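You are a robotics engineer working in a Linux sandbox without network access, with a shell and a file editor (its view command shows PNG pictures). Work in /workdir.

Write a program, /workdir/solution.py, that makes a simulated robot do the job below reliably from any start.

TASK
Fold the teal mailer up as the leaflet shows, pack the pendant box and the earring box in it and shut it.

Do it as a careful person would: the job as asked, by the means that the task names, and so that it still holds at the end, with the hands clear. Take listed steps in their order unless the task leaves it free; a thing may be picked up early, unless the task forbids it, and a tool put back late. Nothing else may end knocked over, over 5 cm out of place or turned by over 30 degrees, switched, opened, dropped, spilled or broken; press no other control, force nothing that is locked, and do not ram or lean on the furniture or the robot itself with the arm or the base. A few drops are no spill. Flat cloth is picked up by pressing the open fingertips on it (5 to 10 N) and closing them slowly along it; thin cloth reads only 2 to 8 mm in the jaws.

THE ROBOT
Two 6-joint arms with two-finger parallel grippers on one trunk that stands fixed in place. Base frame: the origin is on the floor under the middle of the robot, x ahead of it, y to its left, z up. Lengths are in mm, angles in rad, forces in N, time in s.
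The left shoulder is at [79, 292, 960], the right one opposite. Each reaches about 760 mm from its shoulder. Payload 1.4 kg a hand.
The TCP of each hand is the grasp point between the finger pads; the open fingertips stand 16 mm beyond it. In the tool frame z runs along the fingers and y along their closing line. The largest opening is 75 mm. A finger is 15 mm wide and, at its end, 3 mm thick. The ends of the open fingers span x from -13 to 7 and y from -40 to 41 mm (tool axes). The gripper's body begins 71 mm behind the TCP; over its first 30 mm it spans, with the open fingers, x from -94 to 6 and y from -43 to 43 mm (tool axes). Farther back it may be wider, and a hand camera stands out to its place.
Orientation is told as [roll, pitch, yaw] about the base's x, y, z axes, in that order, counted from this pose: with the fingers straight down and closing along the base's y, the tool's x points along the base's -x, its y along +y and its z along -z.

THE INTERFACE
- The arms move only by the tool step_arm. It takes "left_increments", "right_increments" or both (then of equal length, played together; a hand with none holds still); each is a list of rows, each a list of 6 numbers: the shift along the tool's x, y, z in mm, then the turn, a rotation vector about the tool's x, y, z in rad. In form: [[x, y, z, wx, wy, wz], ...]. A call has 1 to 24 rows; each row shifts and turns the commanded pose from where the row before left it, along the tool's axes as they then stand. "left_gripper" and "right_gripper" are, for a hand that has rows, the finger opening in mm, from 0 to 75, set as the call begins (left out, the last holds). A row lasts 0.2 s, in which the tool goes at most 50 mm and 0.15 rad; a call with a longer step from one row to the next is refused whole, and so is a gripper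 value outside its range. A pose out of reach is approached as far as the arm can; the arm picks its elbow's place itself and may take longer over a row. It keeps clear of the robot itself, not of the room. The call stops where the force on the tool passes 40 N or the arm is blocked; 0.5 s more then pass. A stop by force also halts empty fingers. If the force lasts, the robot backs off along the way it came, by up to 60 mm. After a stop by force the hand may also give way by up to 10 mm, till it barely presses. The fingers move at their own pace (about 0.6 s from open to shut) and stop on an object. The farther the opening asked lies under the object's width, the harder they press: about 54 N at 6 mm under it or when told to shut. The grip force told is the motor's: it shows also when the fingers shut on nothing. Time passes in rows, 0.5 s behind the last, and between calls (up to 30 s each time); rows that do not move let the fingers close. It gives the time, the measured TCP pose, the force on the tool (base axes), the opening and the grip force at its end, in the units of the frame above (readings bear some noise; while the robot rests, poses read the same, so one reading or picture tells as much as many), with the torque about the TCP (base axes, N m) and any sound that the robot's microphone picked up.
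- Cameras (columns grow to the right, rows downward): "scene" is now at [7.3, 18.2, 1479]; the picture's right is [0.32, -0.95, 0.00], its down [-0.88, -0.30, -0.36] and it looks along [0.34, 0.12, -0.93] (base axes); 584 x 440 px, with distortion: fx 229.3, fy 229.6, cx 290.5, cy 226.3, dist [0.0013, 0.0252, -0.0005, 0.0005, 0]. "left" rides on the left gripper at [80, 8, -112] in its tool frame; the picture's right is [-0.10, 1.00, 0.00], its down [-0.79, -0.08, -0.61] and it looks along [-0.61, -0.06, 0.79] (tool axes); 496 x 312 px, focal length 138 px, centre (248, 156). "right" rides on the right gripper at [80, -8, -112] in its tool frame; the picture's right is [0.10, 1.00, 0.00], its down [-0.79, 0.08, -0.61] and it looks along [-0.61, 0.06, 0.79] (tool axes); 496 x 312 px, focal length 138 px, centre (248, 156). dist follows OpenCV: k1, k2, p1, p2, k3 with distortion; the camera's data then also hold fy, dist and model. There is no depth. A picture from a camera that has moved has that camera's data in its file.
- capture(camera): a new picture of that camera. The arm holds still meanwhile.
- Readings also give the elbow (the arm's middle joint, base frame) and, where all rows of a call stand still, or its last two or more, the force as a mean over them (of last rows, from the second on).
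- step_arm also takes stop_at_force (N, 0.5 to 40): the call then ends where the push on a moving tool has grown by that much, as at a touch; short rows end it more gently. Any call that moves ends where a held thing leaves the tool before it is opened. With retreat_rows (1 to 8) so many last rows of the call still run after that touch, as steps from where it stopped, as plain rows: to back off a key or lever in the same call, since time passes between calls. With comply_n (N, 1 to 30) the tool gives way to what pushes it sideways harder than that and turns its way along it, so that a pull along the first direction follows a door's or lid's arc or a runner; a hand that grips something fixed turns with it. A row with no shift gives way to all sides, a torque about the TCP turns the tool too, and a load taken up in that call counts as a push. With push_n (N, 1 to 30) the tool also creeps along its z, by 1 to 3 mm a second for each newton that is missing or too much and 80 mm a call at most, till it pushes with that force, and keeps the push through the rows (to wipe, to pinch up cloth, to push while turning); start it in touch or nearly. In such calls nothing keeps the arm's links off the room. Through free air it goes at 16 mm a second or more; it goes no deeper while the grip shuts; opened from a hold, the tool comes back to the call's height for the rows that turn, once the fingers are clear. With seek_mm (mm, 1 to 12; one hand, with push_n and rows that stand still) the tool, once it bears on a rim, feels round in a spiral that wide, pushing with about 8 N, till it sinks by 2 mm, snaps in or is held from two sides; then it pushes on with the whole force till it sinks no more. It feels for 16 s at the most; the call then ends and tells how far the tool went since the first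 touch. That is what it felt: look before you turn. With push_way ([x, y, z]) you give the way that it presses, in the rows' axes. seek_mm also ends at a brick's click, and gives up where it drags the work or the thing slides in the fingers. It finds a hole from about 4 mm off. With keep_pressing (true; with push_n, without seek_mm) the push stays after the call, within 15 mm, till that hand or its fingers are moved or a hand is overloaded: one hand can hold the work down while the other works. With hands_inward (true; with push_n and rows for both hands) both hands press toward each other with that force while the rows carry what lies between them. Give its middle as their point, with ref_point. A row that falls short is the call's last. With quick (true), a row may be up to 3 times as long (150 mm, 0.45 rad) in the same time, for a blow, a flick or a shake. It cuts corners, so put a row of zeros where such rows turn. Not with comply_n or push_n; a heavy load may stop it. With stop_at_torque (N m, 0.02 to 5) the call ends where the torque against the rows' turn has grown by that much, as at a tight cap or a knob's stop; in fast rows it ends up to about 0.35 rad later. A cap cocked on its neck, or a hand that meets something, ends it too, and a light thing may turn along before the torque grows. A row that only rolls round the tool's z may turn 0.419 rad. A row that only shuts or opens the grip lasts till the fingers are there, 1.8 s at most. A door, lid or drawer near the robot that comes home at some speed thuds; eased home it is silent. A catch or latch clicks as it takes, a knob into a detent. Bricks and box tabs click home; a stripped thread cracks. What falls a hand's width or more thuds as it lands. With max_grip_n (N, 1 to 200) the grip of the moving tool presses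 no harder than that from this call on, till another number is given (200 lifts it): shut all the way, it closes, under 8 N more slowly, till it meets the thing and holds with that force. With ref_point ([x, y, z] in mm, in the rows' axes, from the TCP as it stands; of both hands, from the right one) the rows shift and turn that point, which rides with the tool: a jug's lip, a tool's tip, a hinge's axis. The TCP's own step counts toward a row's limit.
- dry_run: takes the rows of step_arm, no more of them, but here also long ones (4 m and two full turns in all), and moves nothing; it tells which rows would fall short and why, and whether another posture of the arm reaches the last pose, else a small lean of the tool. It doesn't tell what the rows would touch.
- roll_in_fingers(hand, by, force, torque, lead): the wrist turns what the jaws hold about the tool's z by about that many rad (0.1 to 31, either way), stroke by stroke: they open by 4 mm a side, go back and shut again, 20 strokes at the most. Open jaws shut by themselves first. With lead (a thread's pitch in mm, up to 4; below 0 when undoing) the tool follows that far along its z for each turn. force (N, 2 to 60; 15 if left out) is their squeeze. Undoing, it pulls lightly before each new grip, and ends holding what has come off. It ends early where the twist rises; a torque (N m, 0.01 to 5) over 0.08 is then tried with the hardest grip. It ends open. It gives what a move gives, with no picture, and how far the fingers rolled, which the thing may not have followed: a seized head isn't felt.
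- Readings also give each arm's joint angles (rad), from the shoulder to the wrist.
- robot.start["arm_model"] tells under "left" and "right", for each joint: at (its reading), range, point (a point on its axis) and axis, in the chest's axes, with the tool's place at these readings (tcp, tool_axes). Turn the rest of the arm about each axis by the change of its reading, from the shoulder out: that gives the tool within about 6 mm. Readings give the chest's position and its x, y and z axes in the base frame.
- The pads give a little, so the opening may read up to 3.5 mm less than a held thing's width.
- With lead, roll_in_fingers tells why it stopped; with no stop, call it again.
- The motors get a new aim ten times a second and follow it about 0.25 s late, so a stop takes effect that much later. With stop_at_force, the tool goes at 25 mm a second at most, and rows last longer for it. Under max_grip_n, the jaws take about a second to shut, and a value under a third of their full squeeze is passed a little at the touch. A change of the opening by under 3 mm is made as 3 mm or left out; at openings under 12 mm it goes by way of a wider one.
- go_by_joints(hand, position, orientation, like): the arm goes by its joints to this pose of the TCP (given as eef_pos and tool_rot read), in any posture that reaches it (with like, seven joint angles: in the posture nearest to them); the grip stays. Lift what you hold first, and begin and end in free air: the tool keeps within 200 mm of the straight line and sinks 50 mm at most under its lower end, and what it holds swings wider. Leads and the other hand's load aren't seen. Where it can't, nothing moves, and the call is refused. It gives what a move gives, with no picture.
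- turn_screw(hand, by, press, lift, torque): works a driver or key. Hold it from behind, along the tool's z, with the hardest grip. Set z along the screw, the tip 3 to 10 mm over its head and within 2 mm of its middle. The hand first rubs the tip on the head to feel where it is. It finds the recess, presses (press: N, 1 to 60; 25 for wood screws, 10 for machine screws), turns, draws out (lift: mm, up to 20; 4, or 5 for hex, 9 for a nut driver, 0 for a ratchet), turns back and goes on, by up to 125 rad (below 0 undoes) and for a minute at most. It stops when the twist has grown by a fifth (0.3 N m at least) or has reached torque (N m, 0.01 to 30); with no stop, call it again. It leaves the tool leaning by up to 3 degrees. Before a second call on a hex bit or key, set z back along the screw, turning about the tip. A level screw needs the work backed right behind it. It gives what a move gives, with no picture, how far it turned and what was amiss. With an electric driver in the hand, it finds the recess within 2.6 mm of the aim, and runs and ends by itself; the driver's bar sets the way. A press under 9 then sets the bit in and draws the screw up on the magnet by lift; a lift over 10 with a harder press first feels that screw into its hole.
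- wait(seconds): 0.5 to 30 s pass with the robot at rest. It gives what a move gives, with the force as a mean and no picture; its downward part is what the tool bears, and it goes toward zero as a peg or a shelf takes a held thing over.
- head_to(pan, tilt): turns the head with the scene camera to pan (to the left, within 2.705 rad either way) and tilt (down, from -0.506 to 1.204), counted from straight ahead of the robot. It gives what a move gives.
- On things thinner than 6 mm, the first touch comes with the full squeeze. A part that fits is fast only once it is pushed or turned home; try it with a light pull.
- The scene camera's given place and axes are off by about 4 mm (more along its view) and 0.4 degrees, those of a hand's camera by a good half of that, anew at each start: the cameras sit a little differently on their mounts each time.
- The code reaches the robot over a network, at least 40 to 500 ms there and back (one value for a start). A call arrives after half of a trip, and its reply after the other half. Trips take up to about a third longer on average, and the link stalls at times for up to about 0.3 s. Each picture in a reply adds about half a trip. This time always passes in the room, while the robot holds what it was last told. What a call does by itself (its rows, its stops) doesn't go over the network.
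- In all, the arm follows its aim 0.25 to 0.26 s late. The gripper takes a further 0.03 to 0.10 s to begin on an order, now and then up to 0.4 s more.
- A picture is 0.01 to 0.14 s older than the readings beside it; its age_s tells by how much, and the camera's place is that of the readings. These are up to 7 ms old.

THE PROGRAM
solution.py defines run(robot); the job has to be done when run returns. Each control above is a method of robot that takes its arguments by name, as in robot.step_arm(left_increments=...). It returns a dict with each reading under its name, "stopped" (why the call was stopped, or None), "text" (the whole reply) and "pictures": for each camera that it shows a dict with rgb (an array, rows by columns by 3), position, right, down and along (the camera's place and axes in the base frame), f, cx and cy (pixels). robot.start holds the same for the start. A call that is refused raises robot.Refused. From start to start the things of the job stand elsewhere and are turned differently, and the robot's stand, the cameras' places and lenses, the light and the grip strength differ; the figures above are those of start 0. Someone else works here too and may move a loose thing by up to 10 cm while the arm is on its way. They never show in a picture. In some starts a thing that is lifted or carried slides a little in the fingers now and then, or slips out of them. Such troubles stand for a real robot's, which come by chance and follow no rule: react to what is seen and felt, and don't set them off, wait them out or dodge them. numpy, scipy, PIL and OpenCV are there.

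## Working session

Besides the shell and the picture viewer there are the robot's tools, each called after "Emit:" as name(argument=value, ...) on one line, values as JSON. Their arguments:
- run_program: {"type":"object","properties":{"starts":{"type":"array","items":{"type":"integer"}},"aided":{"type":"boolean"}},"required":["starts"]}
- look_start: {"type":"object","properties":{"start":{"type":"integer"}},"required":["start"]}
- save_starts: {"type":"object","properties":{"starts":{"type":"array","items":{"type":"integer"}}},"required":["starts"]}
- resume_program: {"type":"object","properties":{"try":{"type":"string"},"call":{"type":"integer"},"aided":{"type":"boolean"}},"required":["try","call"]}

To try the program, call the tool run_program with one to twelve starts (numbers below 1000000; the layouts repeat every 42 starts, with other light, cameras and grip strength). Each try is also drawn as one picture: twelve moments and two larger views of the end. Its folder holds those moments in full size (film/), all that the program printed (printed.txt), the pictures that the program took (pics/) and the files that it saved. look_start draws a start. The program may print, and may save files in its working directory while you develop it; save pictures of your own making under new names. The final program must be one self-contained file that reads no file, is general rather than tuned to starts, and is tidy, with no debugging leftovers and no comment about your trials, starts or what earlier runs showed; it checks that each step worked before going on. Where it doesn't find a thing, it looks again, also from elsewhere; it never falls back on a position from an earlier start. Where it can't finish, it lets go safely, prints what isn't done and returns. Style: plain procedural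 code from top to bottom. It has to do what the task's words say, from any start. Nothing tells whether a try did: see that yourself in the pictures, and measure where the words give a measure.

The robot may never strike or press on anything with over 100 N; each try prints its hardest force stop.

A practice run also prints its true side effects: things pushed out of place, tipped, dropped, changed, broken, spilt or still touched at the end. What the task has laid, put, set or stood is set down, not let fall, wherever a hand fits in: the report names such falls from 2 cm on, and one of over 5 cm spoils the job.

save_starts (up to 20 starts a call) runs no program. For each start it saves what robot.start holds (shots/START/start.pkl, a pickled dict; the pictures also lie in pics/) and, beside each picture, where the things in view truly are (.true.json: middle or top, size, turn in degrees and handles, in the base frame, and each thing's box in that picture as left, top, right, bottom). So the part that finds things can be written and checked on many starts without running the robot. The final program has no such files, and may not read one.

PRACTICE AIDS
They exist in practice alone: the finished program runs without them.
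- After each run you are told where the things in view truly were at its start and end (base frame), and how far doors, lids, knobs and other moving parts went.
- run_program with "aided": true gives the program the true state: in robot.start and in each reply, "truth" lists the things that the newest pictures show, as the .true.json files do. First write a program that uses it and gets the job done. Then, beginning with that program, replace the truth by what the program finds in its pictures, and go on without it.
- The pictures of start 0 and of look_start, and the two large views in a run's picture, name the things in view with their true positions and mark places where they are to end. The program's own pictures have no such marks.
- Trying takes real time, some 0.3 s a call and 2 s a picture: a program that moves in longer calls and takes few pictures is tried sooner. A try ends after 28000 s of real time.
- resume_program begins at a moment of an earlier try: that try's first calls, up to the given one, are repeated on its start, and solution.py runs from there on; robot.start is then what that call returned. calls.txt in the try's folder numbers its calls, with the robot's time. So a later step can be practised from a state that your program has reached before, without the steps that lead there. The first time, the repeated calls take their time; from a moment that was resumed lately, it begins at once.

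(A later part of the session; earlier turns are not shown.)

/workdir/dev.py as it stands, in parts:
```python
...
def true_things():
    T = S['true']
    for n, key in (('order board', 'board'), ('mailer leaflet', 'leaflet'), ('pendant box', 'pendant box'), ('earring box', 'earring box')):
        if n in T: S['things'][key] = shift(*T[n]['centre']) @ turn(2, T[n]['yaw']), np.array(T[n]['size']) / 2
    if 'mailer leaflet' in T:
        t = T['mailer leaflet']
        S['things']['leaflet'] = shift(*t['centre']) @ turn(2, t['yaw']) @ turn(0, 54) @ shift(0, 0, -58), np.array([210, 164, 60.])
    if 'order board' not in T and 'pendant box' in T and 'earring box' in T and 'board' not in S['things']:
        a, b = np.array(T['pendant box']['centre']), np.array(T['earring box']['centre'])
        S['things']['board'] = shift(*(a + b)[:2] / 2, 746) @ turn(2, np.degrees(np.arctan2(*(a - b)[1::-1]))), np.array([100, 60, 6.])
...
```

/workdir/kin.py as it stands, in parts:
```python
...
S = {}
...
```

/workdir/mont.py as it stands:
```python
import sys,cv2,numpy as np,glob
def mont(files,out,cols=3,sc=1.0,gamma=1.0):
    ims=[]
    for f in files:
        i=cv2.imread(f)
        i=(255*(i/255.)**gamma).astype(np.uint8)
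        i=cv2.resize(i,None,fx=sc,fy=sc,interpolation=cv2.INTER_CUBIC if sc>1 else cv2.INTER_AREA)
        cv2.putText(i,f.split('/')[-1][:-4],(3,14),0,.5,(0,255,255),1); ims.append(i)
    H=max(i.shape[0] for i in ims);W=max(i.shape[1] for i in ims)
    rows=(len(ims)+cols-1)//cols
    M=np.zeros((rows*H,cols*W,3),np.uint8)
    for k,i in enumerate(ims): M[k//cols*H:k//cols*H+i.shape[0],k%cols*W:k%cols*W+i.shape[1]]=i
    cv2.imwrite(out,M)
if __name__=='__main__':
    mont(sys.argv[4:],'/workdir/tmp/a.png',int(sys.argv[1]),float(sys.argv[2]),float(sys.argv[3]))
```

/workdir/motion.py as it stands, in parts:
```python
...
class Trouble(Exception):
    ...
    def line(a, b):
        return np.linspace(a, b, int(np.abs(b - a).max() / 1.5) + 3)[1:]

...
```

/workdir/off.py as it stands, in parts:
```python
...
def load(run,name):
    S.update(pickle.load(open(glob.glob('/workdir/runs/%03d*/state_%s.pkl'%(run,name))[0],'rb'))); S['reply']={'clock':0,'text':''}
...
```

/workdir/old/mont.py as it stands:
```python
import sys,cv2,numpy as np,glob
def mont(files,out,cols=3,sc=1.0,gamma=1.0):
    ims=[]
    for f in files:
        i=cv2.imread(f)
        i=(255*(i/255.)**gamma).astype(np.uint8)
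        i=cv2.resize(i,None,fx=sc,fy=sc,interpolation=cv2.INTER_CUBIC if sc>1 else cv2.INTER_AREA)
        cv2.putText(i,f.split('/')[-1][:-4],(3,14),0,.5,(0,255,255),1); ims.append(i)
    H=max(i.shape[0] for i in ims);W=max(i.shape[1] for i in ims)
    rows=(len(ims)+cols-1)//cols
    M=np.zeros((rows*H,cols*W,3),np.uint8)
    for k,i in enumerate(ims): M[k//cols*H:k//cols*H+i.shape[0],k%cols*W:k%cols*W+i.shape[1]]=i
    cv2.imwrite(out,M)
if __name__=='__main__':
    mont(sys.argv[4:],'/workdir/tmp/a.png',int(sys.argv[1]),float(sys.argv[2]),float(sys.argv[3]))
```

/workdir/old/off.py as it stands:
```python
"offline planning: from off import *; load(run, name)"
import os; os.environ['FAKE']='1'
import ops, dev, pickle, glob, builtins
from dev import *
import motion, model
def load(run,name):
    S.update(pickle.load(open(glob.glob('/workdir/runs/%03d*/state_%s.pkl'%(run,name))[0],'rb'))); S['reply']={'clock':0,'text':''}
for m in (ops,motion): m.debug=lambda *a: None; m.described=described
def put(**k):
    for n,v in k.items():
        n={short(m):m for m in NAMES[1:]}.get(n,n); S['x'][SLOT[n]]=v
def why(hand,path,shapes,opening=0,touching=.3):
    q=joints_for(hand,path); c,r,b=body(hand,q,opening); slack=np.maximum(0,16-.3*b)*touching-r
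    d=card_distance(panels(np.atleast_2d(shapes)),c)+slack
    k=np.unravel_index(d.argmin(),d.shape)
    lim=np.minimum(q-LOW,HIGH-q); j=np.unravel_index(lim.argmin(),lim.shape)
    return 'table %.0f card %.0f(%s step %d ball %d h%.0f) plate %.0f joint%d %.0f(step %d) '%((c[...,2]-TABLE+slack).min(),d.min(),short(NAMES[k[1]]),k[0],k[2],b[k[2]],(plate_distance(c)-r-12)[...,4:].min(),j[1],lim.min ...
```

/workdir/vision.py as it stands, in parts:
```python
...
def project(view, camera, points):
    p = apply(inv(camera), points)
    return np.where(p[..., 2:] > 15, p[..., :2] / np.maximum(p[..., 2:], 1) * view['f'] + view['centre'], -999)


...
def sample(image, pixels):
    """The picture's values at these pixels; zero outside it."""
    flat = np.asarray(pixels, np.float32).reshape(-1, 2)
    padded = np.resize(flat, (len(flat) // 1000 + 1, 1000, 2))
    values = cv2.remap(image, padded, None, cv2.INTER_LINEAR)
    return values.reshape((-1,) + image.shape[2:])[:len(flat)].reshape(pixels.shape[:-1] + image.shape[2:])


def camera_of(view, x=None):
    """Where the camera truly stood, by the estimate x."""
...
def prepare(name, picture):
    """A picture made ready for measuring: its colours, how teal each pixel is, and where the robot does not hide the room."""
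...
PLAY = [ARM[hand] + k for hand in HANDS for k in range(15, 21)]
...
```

View /workdir/runs/078_start2/film.png

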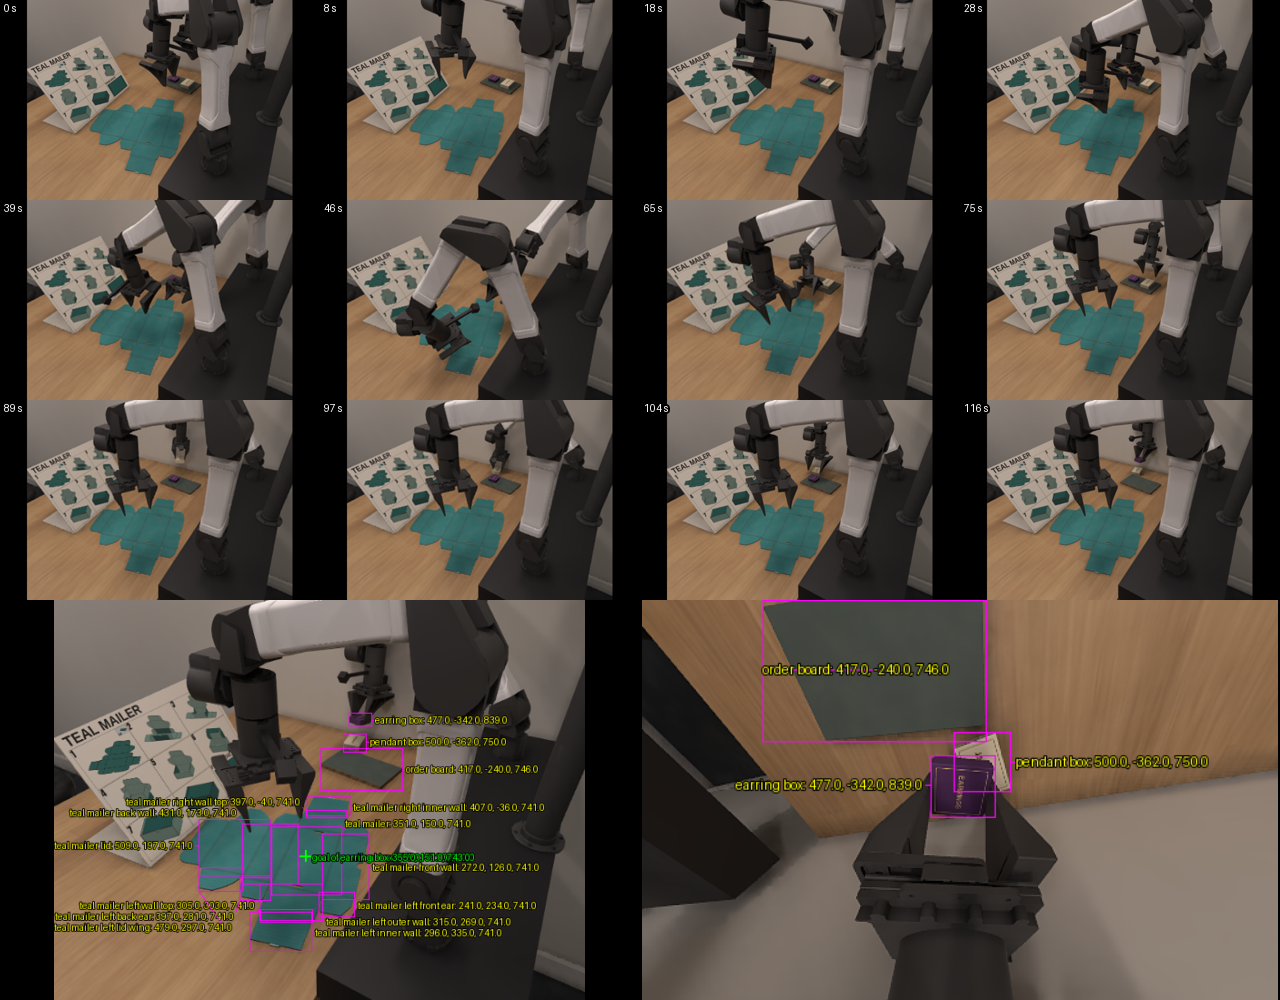

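```bash
cd /workdir; python3 mont.py 4 0.75 0.8 runs/078_start{2,39,22,20}/pics/0{04_left,05_right,10_left,11_right}.png
```

```text
[ WARN:0@0.134] global loadsave.cpp:275 findDecoder imread_('runs/078_start20/pics/010_left.png'): can't open/read file: check file path/integrity
Traceback (most recent call last):
  File "/workdir/mont.py", line 15, in <module>
    mont(sys.argv[4:],'/workdir/tmp/a.png',int(sys.argv[1]),float(sys.argv[2]),float(sys.argv[3]))
    ~~~~^^^^^^^^^^^^^^^^^^^^^^^^^^^^^^^^^^^^^^^^^^^^^^^^^^^^^^^^^^^^^^^^^^^^^^^^^^^^^^^^^^^^^^^^^^
  File "/workdir/mont.py", line 6, in mont
    i=(255*(i/255.)**gamma).astype(np.uint8)
            ~^~~~~
TypeError: unsupported operand type(s) for /: 'NoneType' and 'float'
```

View /workdir/tmp/a.png

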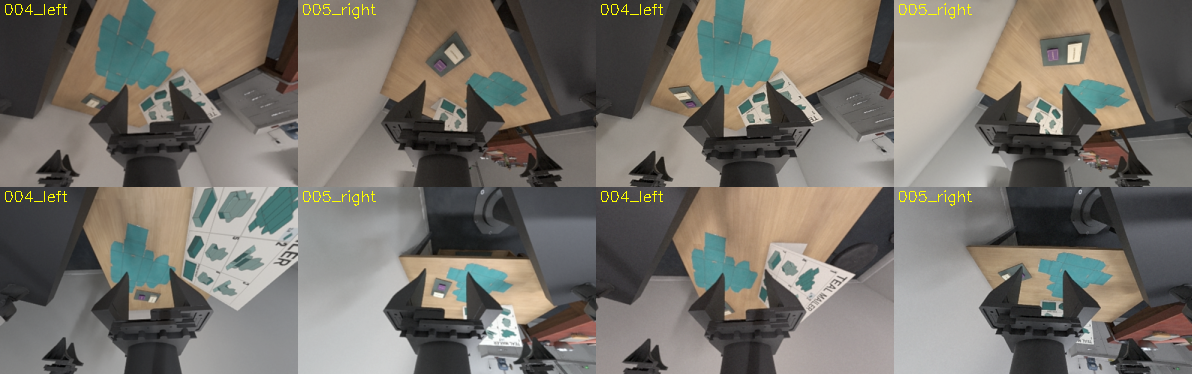

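```bash
cd /workdir && cat > logv.py <<'E'
"views from a run's log"
from off import *
def load_views(run):
    L=pickle.load(open('/workdir/runs/%s/log.pkl'%run,'rb'))
    out=[]; est=[e for e in L if e['tag']=='estimate']
    S.update(load={},seat={},things={},hold={})
    true={}
    for e in L:
        if e['tag']=='pic': true.update({t['name']:t for t in e['truth'] or [] if t['name'] not in true})
    return L,est,true
def view_of(e,x):
    S['x']=x.copy(); S['q']=dict(e['q']); S['seat']=dict(e['seat']); S['reply']=e['r']
    v=prepare(e['cam'],e['pic']); v['truth']={t['name']:t for t in e['truth'] or []}; return v
E
cat > tmp/o1.py <<'E'
import sys; sys.path.insert(0,'/workdir')
from logv import *
ims=[]
for n in (39,1,20,37,4,3,29,22,33,34,2,13):
    L,est,true=load_views('078_start%d'%n)
    x=est[2]['x'].copy(); x[PLAY]=0
    pics=[e for e in L if e['tag']=='pic'][:6]
    V=[view_of(e,x) for e in pics]
    g=np.mgrid[1200:-100:-4.,900:-800:-4.]; P=np.stack([g[0],g[1],g[0]*0+740],-1)
    acc=[];ws=[]
    for v in V:
        if v['name']=='scene': continue
        cam=camera_of(v); px=project(v,cam,P); w=sample(v['open'],px)/np.linalg.norm(P-cam[:3,3],axis=-1)**8
        acc.append(sample(v['colour'],px)*w[...,None]); ws.append(w)
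    im=(sum(acc)/(sum(ws)[...,None]+1e-40)).astype(np.uint8)[...,::-1].copy()
    for X in range(0,1200,200): cv2.line(im,(0,(1200-X)//4),(425,(1200-X)//4),(255,255,255) if X else (0,255,255),1) if X in (0,400,800) else 0
    for Y in (-400,0,400): cv2.line(im,((900-Y)//4,0),((900-Y)//4,325),(255,255,255),1)
    cv2.putText(im,str(n),(3,16),0,.6,(0,255,255),2)
    ims.append(im)
    t=true.get('mailer leaflet'); b=true.get('order board'); print(n,t and (t['centre'],t['yaw'],t['size']),b and (b['centre'],b['yaw']), [k for k in true if 'teal' not in k and 'box' not in k and k not in('mailer leaflet','order board')])
cv2.imwrite('/workdir/tmp/a.png',np.vstack([np.hstack(ims[k:k+4]) for k in (0,4,8)]))
E
python3 tmp/o1.py
```

```text
39 ([587.0, 452.0, 873.0], -36.0, [420.0, 193.0, 265.0]) ([674.0, -53.0, 746.0], 116.0) []
1 ([625.0, 415.0, 873.0], -34.0, [420.0, 193.0, 265.0]) ([672.0, -148.0, 746.0], 88.0) []
20 None ([730.0, -232.0, 746.0], -61.0) []
37 None ([595.0, -44.0, 746.0], 117.0) []
4 ([620.0, 424.0, 873.0], -48.0, [420.0, 193.0, 265.0]) ([683.0, -81.0, 746.0], 163.0) []
3 None ([340.0, -203.0, 746.0], -128.0) []
29 None ([704.0, -169.0, 746.0], 113.0) []
22 ([681.0, 288.0, 873.0], -44.0, [420.0, 193.0, 265.0]) ([684.0, -243.0, 746.0], 69.0) []
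33 ([579.0, 465.0, 873.0], -42.0, [420.0, 193.0, 265.0]) ([628.0, -62.0, 746.0], 145.0) []
34 None None []
2 None ([417.0, -240.0, 746.0], -97.0) []
13 ([604.0, 427.0, 873.0], -44.0, [420.0, 193.0, 265.0]) ([709.0, -81.0, 746.0], 4.0) []
```

View /workdir/tmp/a.png

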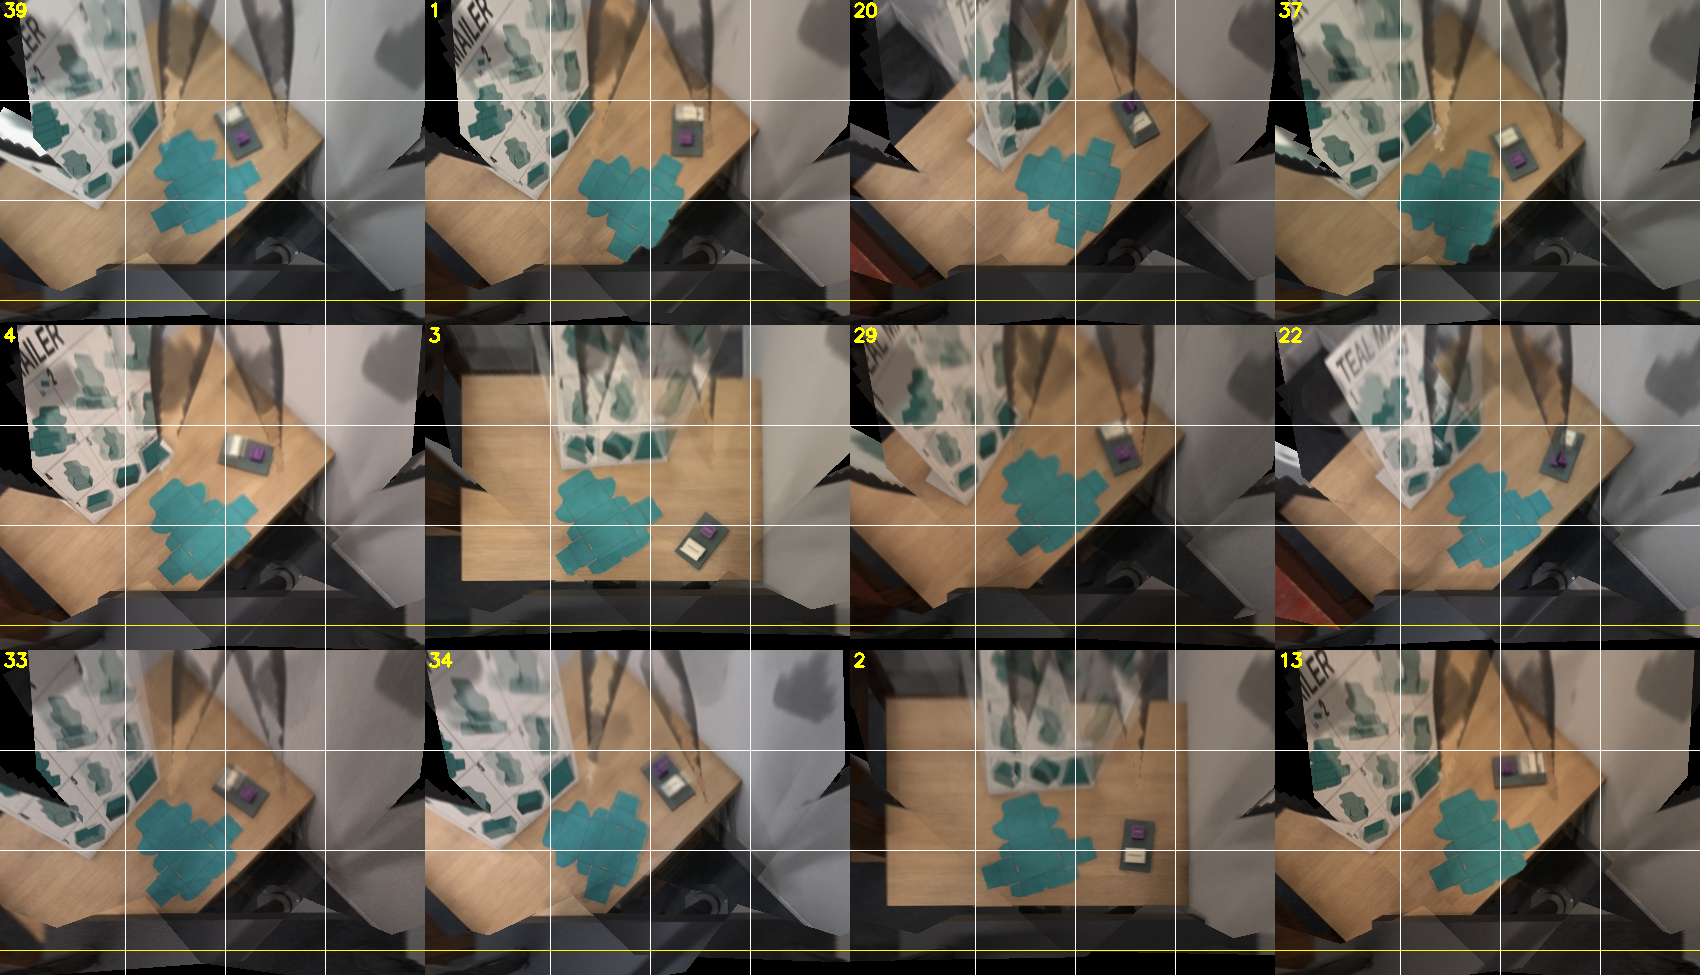

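```bash
cd /workdir && wc -l *.py && cat mk.sh && cat kin.py model.py
```

```text
    27 cal0.py
    37 colfit.py
     8 crop.py
   109 dev.py
     6 embed.py
    32 fake.py
    48 fit0.py
   114 kin.py
   104 lib.py
    13 logpics.py
    13 logv.py
   205 model.py
    15 mont.py
   240 motion.py
    21 off.py
   738 ops.py
   166 pack.py
    15 plot.py
    58 prim.py
  1870 solution.py
     1 state.py
    27 util.py
   278 vision.py
    47 vt.py
     4 x0.py
    27 x1.py
     7 x2.py
    27 x3.py
  4257 total
#!/bin/bash
# usage: mk.sh files...   (concatenated into solution.py, local imports dropped)
cd /workdir; cat "$@" | grep -v '^from \(kin\|model\|motion\|ops\|dev\|vision\|steps\|pack\|things\) import' > solution.py; python3 -m py_compile solution.py
import re

import numpy as np
import cv2
from scipy.spatial.transform import Rotation

HANDS = ('left', 'right')
TABLE = 740.0
S = {}


# ---------------------------------------------------------------- geometry

def turn(axis, degrees):
    """Rotation about a coordinate axis as 4x4; degrees may be an array."""
    a = np.radians(np.asarray(degrees, float))
    i, j = (axis + 1) % 3, (axis + 2) % 3
    T = np.zeros(a.shape + (4, 4)) + np.eye(4)
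    T[..., i, i] = T[..., j, j] = np.cos(a)
    T[..., j, i] = np.sin(a)
    T[..., i, j] = -np.sin(a)
    return T


def shift(x, y=0.0, z=0.0):
    x, y, z = np.broadcast_arrays(x, y, z)
    T = np.zeros(x.shape + (4, 4)) + np.eye(4)
    T[..., 0, 3], T[..., 1, 3], T[..., 2, 3] = x, y, z
    return T


def pose(R, p):
    R, p = np.asarray(R, float), np.asarray(p, float)
    T = np.zeros(np.broadcast_shapes(R.shape[:-2], p.shape[:-1]) + (4, 4)) + np.eye(4)
    T[..., :3, :3] = R[..., :3, :3]
    T[..., :3, 3] = p
    return T


def inv(T):
    R = np.swapaxes(T[..., :3, :3], -1, -2)
    return pose(R, -(R @ T[..., :3, 3:])[..., 0])


def apply(T, points):
    points = np.asarray(points, float)
    if points.ndim == 1:
        return T[..., :3, :3] @ points + T[..., :3, 3]
    return points @ np.swapaxes(T[..., :3, :3], -1, -2) + T[..., None, :3, 3]


def twist(v):
    """Pose from a shift (mm) and a rotation vector (rad)."""
    return pose(cv2.Rodrigues(np.array(v[3:6], float))[0], v[:3])


def untwist(T):
    return np.r_[T[:3, 3], Rotation.from_matrix(T[:3, :3]).as_rotvec()]


def unit(v):
    v = np.asarray(v, float)
    return v / (np.linalg.norm(v, axis=-1, keepdims=True) + 1e-12)


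# ---------------------------------------------------------------- arms

DOWN = np.diag([-1.0, 1, -1, 1])
SIDE = {'left': 1, 'right': -1}
LOW = np.array([-148, -88, 41, -88, -88, -118.0])  # a straighter elbow lets the hand lag behind its readings
HIGH = np.array([148, 118, 175, 88, 88, 118.0])
TOOL = shift(44, 0, 166.3)


def links(hand, q):
    """Frames of the six links for joint angles in degrees; the last one is the TCP."""
    T = shift(60, 300 * SIDE[hand], 960) @ turn(2, q[..., 0])
    frames = [T]
    for k, offset, axis in ((1, (20, 0, 0), 1), (2, (0, 0, 264), 1), (3, (-60, 0, 245), 1), (4, (0, 0, 74), 0)):
        T = T @ shift(*offset) @ turn(axis, q[..., k])
        frames.append(T)
    return np.stack(frames + [T @ turn(2, q[..., 5]) @ TOOL], -3)


def forward(hand, q):
    return links(hand, q)[..., 5, :, :]


def inverse(hand, T):
    """Joint angles for TCP poses; a pose out of reach gives a stretched elbow beyond its limit."""
    wrist = (T @ inv(TOOL))[..., :3, 3] - [60, 300 * SIDE[hand], 960]
    q0 = np.arctan2(wrist[..., 1], wrist[..., 0])
    R = turn(2, -np.degrees(q0)) @ T
    pitch = np.arctan2(R[..., 0, 2], R[..., 2, 2]) % (2 * np.pi)
    r = np.hypot(wrist[..., 0], wrist[..., 1]) - 20 - 74 * np.sin(pitch)
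    z = wrist[..., 2] - 74 * np.cos(pitch)
    fore = np.hypot(60, 245)
    bend = np.arccos(np.clip((r * r + z * z - 264 ** 2 - fore ** 2) / (2 * 264 * fore), -1, 1))
    q1 = np.arctan2(r, z) - np.arctan2(fore * np.sin(bend), 264 + fore * np.cos(bend))
    q2 = np.where(bend > 0.1, bend + np.arctan2(60, 245), -1.0)
    q4 = -np.arcsin(np.clip(R[..., 1, 2], -1, 1))
    return np.degrees(np.stack([q0, q1, q2, pitch - q1 - q2, q4, np.arctan2(R[..., 1, 0], R[..., 1, 1])], -1))


def jacobian(hand, q, point):
    """Motion and turn, per rad of each joint, of a point that rides with the hand: (..., 6, 6)."""
    F = links(hand, q)
    axes = np.stack([F[..., k, :3, a] for k, a in enumerate((2, 1, 1, 1, 0, 2))], -2)
    return np.concatenate([np.cross(axes, point[..., None, :] - F[..., :3, 3][..., [0, 1, 2, 3, 4, 4], :]), axes], -1)


def reading(reply, hand):
    R = Rotation.from_euler('xyz', reply[hand + '_tool_rot']).as_matrix()
    return pose(R, reply[hand + '_eef_pos']) @ DOWN
from kin import *


# ---------------------------------------------------------------- the mailer
# Mailer frame: origin on the table under the middle of the base, x to the right, y toward the lid.

def blank():
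    """Each panel: parent, a point of its crease, its outward direction and its outline, all as it lies flat."""
    def both(half):
        return half + [(-x, y) for x, y in half[::-1]]

    panels = {
        'base': (None, (0, 0), 0, both([(93.3, -51.5), (93.3, 51.5)])),
        'front wall': ('base', (0, -51.5), -90, both([(90, -114), (90, -51.5)])),
        'back wall': ('base', (0, 51.5), 90, both([(90, 51.5), (90, 114.4)])),
        'lid': ('back wall', (0, 114.4), 90, both([(82, 114.4), (82, 214)])),
        'tuck flap': ('lid', (0, 214), 90, both([(77, 214), (77, 252), (72, 265), (59, 270)]))}
    ear = [(90, 54), (137, 54), (137, 97.5), (112, 112), (90, 112)]
    for side, s in (('left ', -1), ('right ', 1)):
        for name, parent, point, outline in (
                ('front ear', 'front wall', (90, -83), [(x, -y) for x, y in ear[::-1]]),
                ('back ear', 'back wall', (90, 83), ear),
                ('outer wall', 'base', (93.3, 0), [(93.3, -52), (156.3, -52), (156.3, 52), (93.3, 52)]),
                ('wall top', side + 'outer wall', (156.3, 0), [(156.3, -48.5), (163.3, -48.5), (163.3, 48.5), (156.3, 48.5)]),
                ('inner wall', side + 'wall top', (163.3, 0), [(163.3, -48.5), (224, -45.5), (224, 45.5), (163.3, 48.5)]),
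                ('lid wing', 'lid', (82, 165), [(82, 115.5), (100, 122), (120, 138), (136, 159), (136, 186), (82, 205)])):
            panels[side + name] = (parent, (s * point[0], point[1]), 90 - 90 * s, [(s * x, y) for x, y in outline[::s]])
    return panels


BLANK = blank()
NAMES = list(BLANK)
INDEX = {name: i for i, name in enumerate(NAMES)}
PARENT = [INDEX.get(BLANK[name][0], -1) for name in NAMES]
FLAT = np.array([shift(*BLANK[name][1]) @ turn(2, BLANK[name][2]) for name in NAMES])
OUTLINE = [apply(inv(FLAT[i]), [(x, y, 0) for x, y in BLANK[name][3]])[:, :2] for i, name in enumerate(NAMES)]
CARD = 1.5


def borders(outline):
    """The lines round a convex outline as (nx, ny, c), positive outside, padded to eight."""
    d = unit(np.roll(outline, -1, 0) - outline)
    n = np.c_[d[:, 1], -d[:, 0]]
    return np.resize(np.c_[n, -(n * outline).sum(1)], (8, 3))


BORDER = np.array([borders(outline) for outline in OUTLINE])

# The estimate S['x']: the mailer's place, its creases, how it is raised off the table,
# for each arm the joints' offsets, a shift, the camera's seat and the joints' passing play, and the scene camera's seat.
SLOT = {name: i for i, name in enumerate(['x', 'y', 'yaw'] + NAMES[1:] + ['lift', 'tilt', 'roll'])}
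ARM = {'left': 22, 'right': 43, 'scene': 64}
SIZE = 70


def angle(name):
    return S['x'][SLOT[name]]


def shape(changes=None):
    """The mailer as estimated, with some figures changed; lists of figures give a run of shapes."""
    values = np.broadcast_arrays(0, *(changes or {}).values())
    x = S['x'][:22] + np.zeros(values[0].shape + (1,))
    for name, value in zip(changes or {}, values[1:]):
        x[..., SLOT[name]] = value
    return x


def mailer(x=None):
    x = S['x'] if x is None else x
    return shift(x[..., 0], x[..., 1], TABLE) @ turn(2, x[..., 2])


def panels(x):
    """Frames of all panels: x outward from the crease, y along it, z the way it folds."""
    x = np.asarray(x)
    lift, tilt, roll = np.moveaxis(x[..., 19:22], -1, 0)
    frames = [mailer(x) @ shift(0, 51.5, CARD + lift) @ turn(0, -tilt) @ turn(1, roll) @ shift(0, -51.5)]
    for i in range(1, len(NAMES)):
        frames.append(frames[PARENT[i]] @ inv(FLAT[PARENT[i]]) @ FLAT[i] @ turn(1, -x[..., 2 + i]))
    return np.stack(frames, -3)


def panel(name, x=None):
    return panels(shape() if x is None else x)[..., INDEX[name], :, :]


def depth_in(name, points):
    """How far points of a panel's plane lie inside its outline."""
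    return -(points[..., :2] @ BORDER[INDEX[name], :, :2].T + BORDER[INDEX[name], :, 2]).max(-1)


def inland(points):
    """How far points lie inside the table's front edge."""
    return points[..., :2] @ S['edge'][:2] - S['edge'][2]


RIM = [np.vstack([np.linspace(a, b, int(np.linalg.norm(b - a) / 18) + 1, endpoint=False) for a, b in zip(outline, np.roll(outline, -1, 0))])
       for outline in OUTLINE]


def box_distance(points, frame, half):
    d = np.abs(apply(inv(frame), points.reshape(-1, 3))) - half
    return (np.linalg.norm(np.maximum(d, 0), axis=1) + np.minimum(d.max(1), 0)).reshape(points.shape[:-1])


def plate_distance(points):
    return np.hypot(np.maximum(points[..., 0] - 172, 0), np.maximum(np.abs(points[..., 2] - 865) - 42, 0))


def card_points(frames):
    return np.concatenate([apply(frames[..., i, :, :], np.c_[rim, 0 * rim[:, 0]]) for i, rim in enumerate(RIM)], -2)


def card_room(shapes):
    """Free room round the mailer in each of these shapes; its base has to stay on the table."""
    points = card_points(panels(shapes))
    free = np.minimum(plate_distance(points).min(-1), inland(points[..., :len(RIM[0]), :]).min(-1))
    for frame, half in S['things'].values():
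        free = np.minimum(free, box_distance(points, frame, half).min(-1))
    return free


def card_distance(frames, points):
    """Distance of points (..., K, n, 3) from each panel of the K shapes: (..., K, panel, n)."""
    local = apply(inv(frames).astype(np.float32), points[..., None, :, :]).astype(np.float32)
    outside = (local[..., :2] @ np.swapaxes(BORDER[..., :2], 1, 2).astype(np.float32) + BORDER[:, None, :, 2].astype(np.float32)).max(-1)
    return np.hypot(np.maximum(outside, 0), local[..., 2]) - CARD


# ---------------------------------------------------------------- shapes of the robot
# Hand poses below are those of the fingertips' end, with the tool's axes.

TIP = 16.0
ARM_BALLS = np.array([
    [1, 0, 0, 264, 50], [2, 0, 0, 60, 40], [2, -18, 0, 118, 36], [2, -40, 0, 182, 38], [2, -60, 0, 245, 42],
    [2, -60, 16, 250, 42], [2, -60, -16, 250, 42], [3, 0, 0, 74, 34], [3, -38, 0, 74, 40], [3, 20, 0, 74, 40],
    [3, -35, 0, 35, 38], [4, 0, 0, 0, 34], [4, 0, 0, 35, 32]])


def hand_balls(opening):
    """Balls (x, y, z, radius) that fill the hand."""
    balls = []
    for h, width, count in ((1.5, 12, 3), (7, 17, 3), (13, 22, 3), (20, 28, 3), (28, 34, 3), (38, 41, 3), (50, 50, 3), (62, 60, 3), (74, 80, 4)):
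        r = 1.25 + 0.115 * h
        for x in np.linspace(6 - r, 6 - width + r, count):
            balls += [(x, s * (opening / 2 + r), -h, r) for s in (-1, 1)]
    balls += [(x, y, -98, 15) for x in (-8, -32, -56, -80) for y in (-29, 0, 29)]
    return np.array(balls + [(-44, 0, -130, 32), (10, 0, -135, 12), (45, 0, -138, 12), (92, 0, -132, 24)])


def calibrated(hand, q, x=None):
    """True link frames for joint readings q."""
    c = (S['x'] if x is None else x)[..., ARM[hand]:]
    return shift(*c[..., 6:9].T)[..., None, :, :] @ links(hand, q + c[..., :6] + c[..., 15:21])


def tip_pose(hand, q):
    return calibrated(hand, q)[..., 5, :, :] @ shift(0, 0, TIP)


def joints_for(hand, T):
    c = S['x'][ARM[hand]:]
    return inverse(hand, shift(*-c[6:9]) @ T @ shift(0, 0, -TIP)) - c[:6] - c[15:21]


def body(hand, q, opening, frames=calibrated):
    """Centres (..., n, 3) and radii of the balls of arm and hand, and how far each lies behind the fingertips."""
    F = frames(hand, q)
    G = F[..., ARM_BALLS[:, 0], :, :]
    arm = (G[..., :3, :3] @ ARM_BALLS[:, 1:4, None])[..., 0] + G[..., :3, 3]
    balls = np.vstack([hand_balls(opening), *S['load'].get(hand, [])])
    centres = np.concatenate([arm, apply(F[..., 5, :, :] @ shift(0, 0, TIP), balls[:, :3])], -2)
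    return centres, np.r_[ARM_BALLS[:, 4], balls[:, 3]], np.r_[np.full(len(ARM_BALLS), 200), -balls[:, 2]]


def room(hand, q, opening, shapes=None, touching=()):
    """Least free room (mm) along joint paths (..., K, 6); the fingertips may be nearer to the panels that they are to touch."""
    centres, radii, behind = body(hand, q, opening)
    near = np.maximum(0, 16 - 0.3 * behind) * bool(touching)
    slack = 0.3 * near - radii
    free = centres[..., 2] - TABLE + near - radii
    frames = panels(np.atleast_2d(shape() if shapes is None else shapes))
    free = np.minimum(free, (card_distance(frames, centres) + 0.7 * np.outer([name in touching for name in NAMES], near)).min(-2) + slack)
    for frame, half in S['things'].values():
        free = np.minimum(free, box_distance(centres, frame, half) + slack)
    free = np.minimum(free, np.where(np.arange(len(radii)) > 3, plate_distance(centres) - radii - 12, 99))
    limits = 2.5 * np.minimum(q - LOW, HIGH - q).min(-1)
    return np.minimum(free.min(-1), limits).min(-1)


def arm_gap(hand, q, other_q):
    """Free room between the two arms, less a margin for the robot's own guard."""
    def coarse(hand, q):
        centres, radii, behind = body(hand, q, S['opening'][hand], links)
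        keep = (behind > 70) | (np.arange(len(behind)) % 5 == 0)
        return centres[..., keep, :], radii[keep]

    (a, ra), (b, rb) = coarse(hand, q), coarse(other(hand), other_q)
    d = (a * a).sum(-1)[..., :, None] + (b * b).sum(-1)[..., None, :] - 2 * a @ np.swapaxes(b, -1, -2)
    return (np.sqrt(np.maximum(d, 0)) - ra[:, None] - rb).min((-1, -2)) - 25


def other(hand):
    return 'left' if hand == 'right' else 'right'
```

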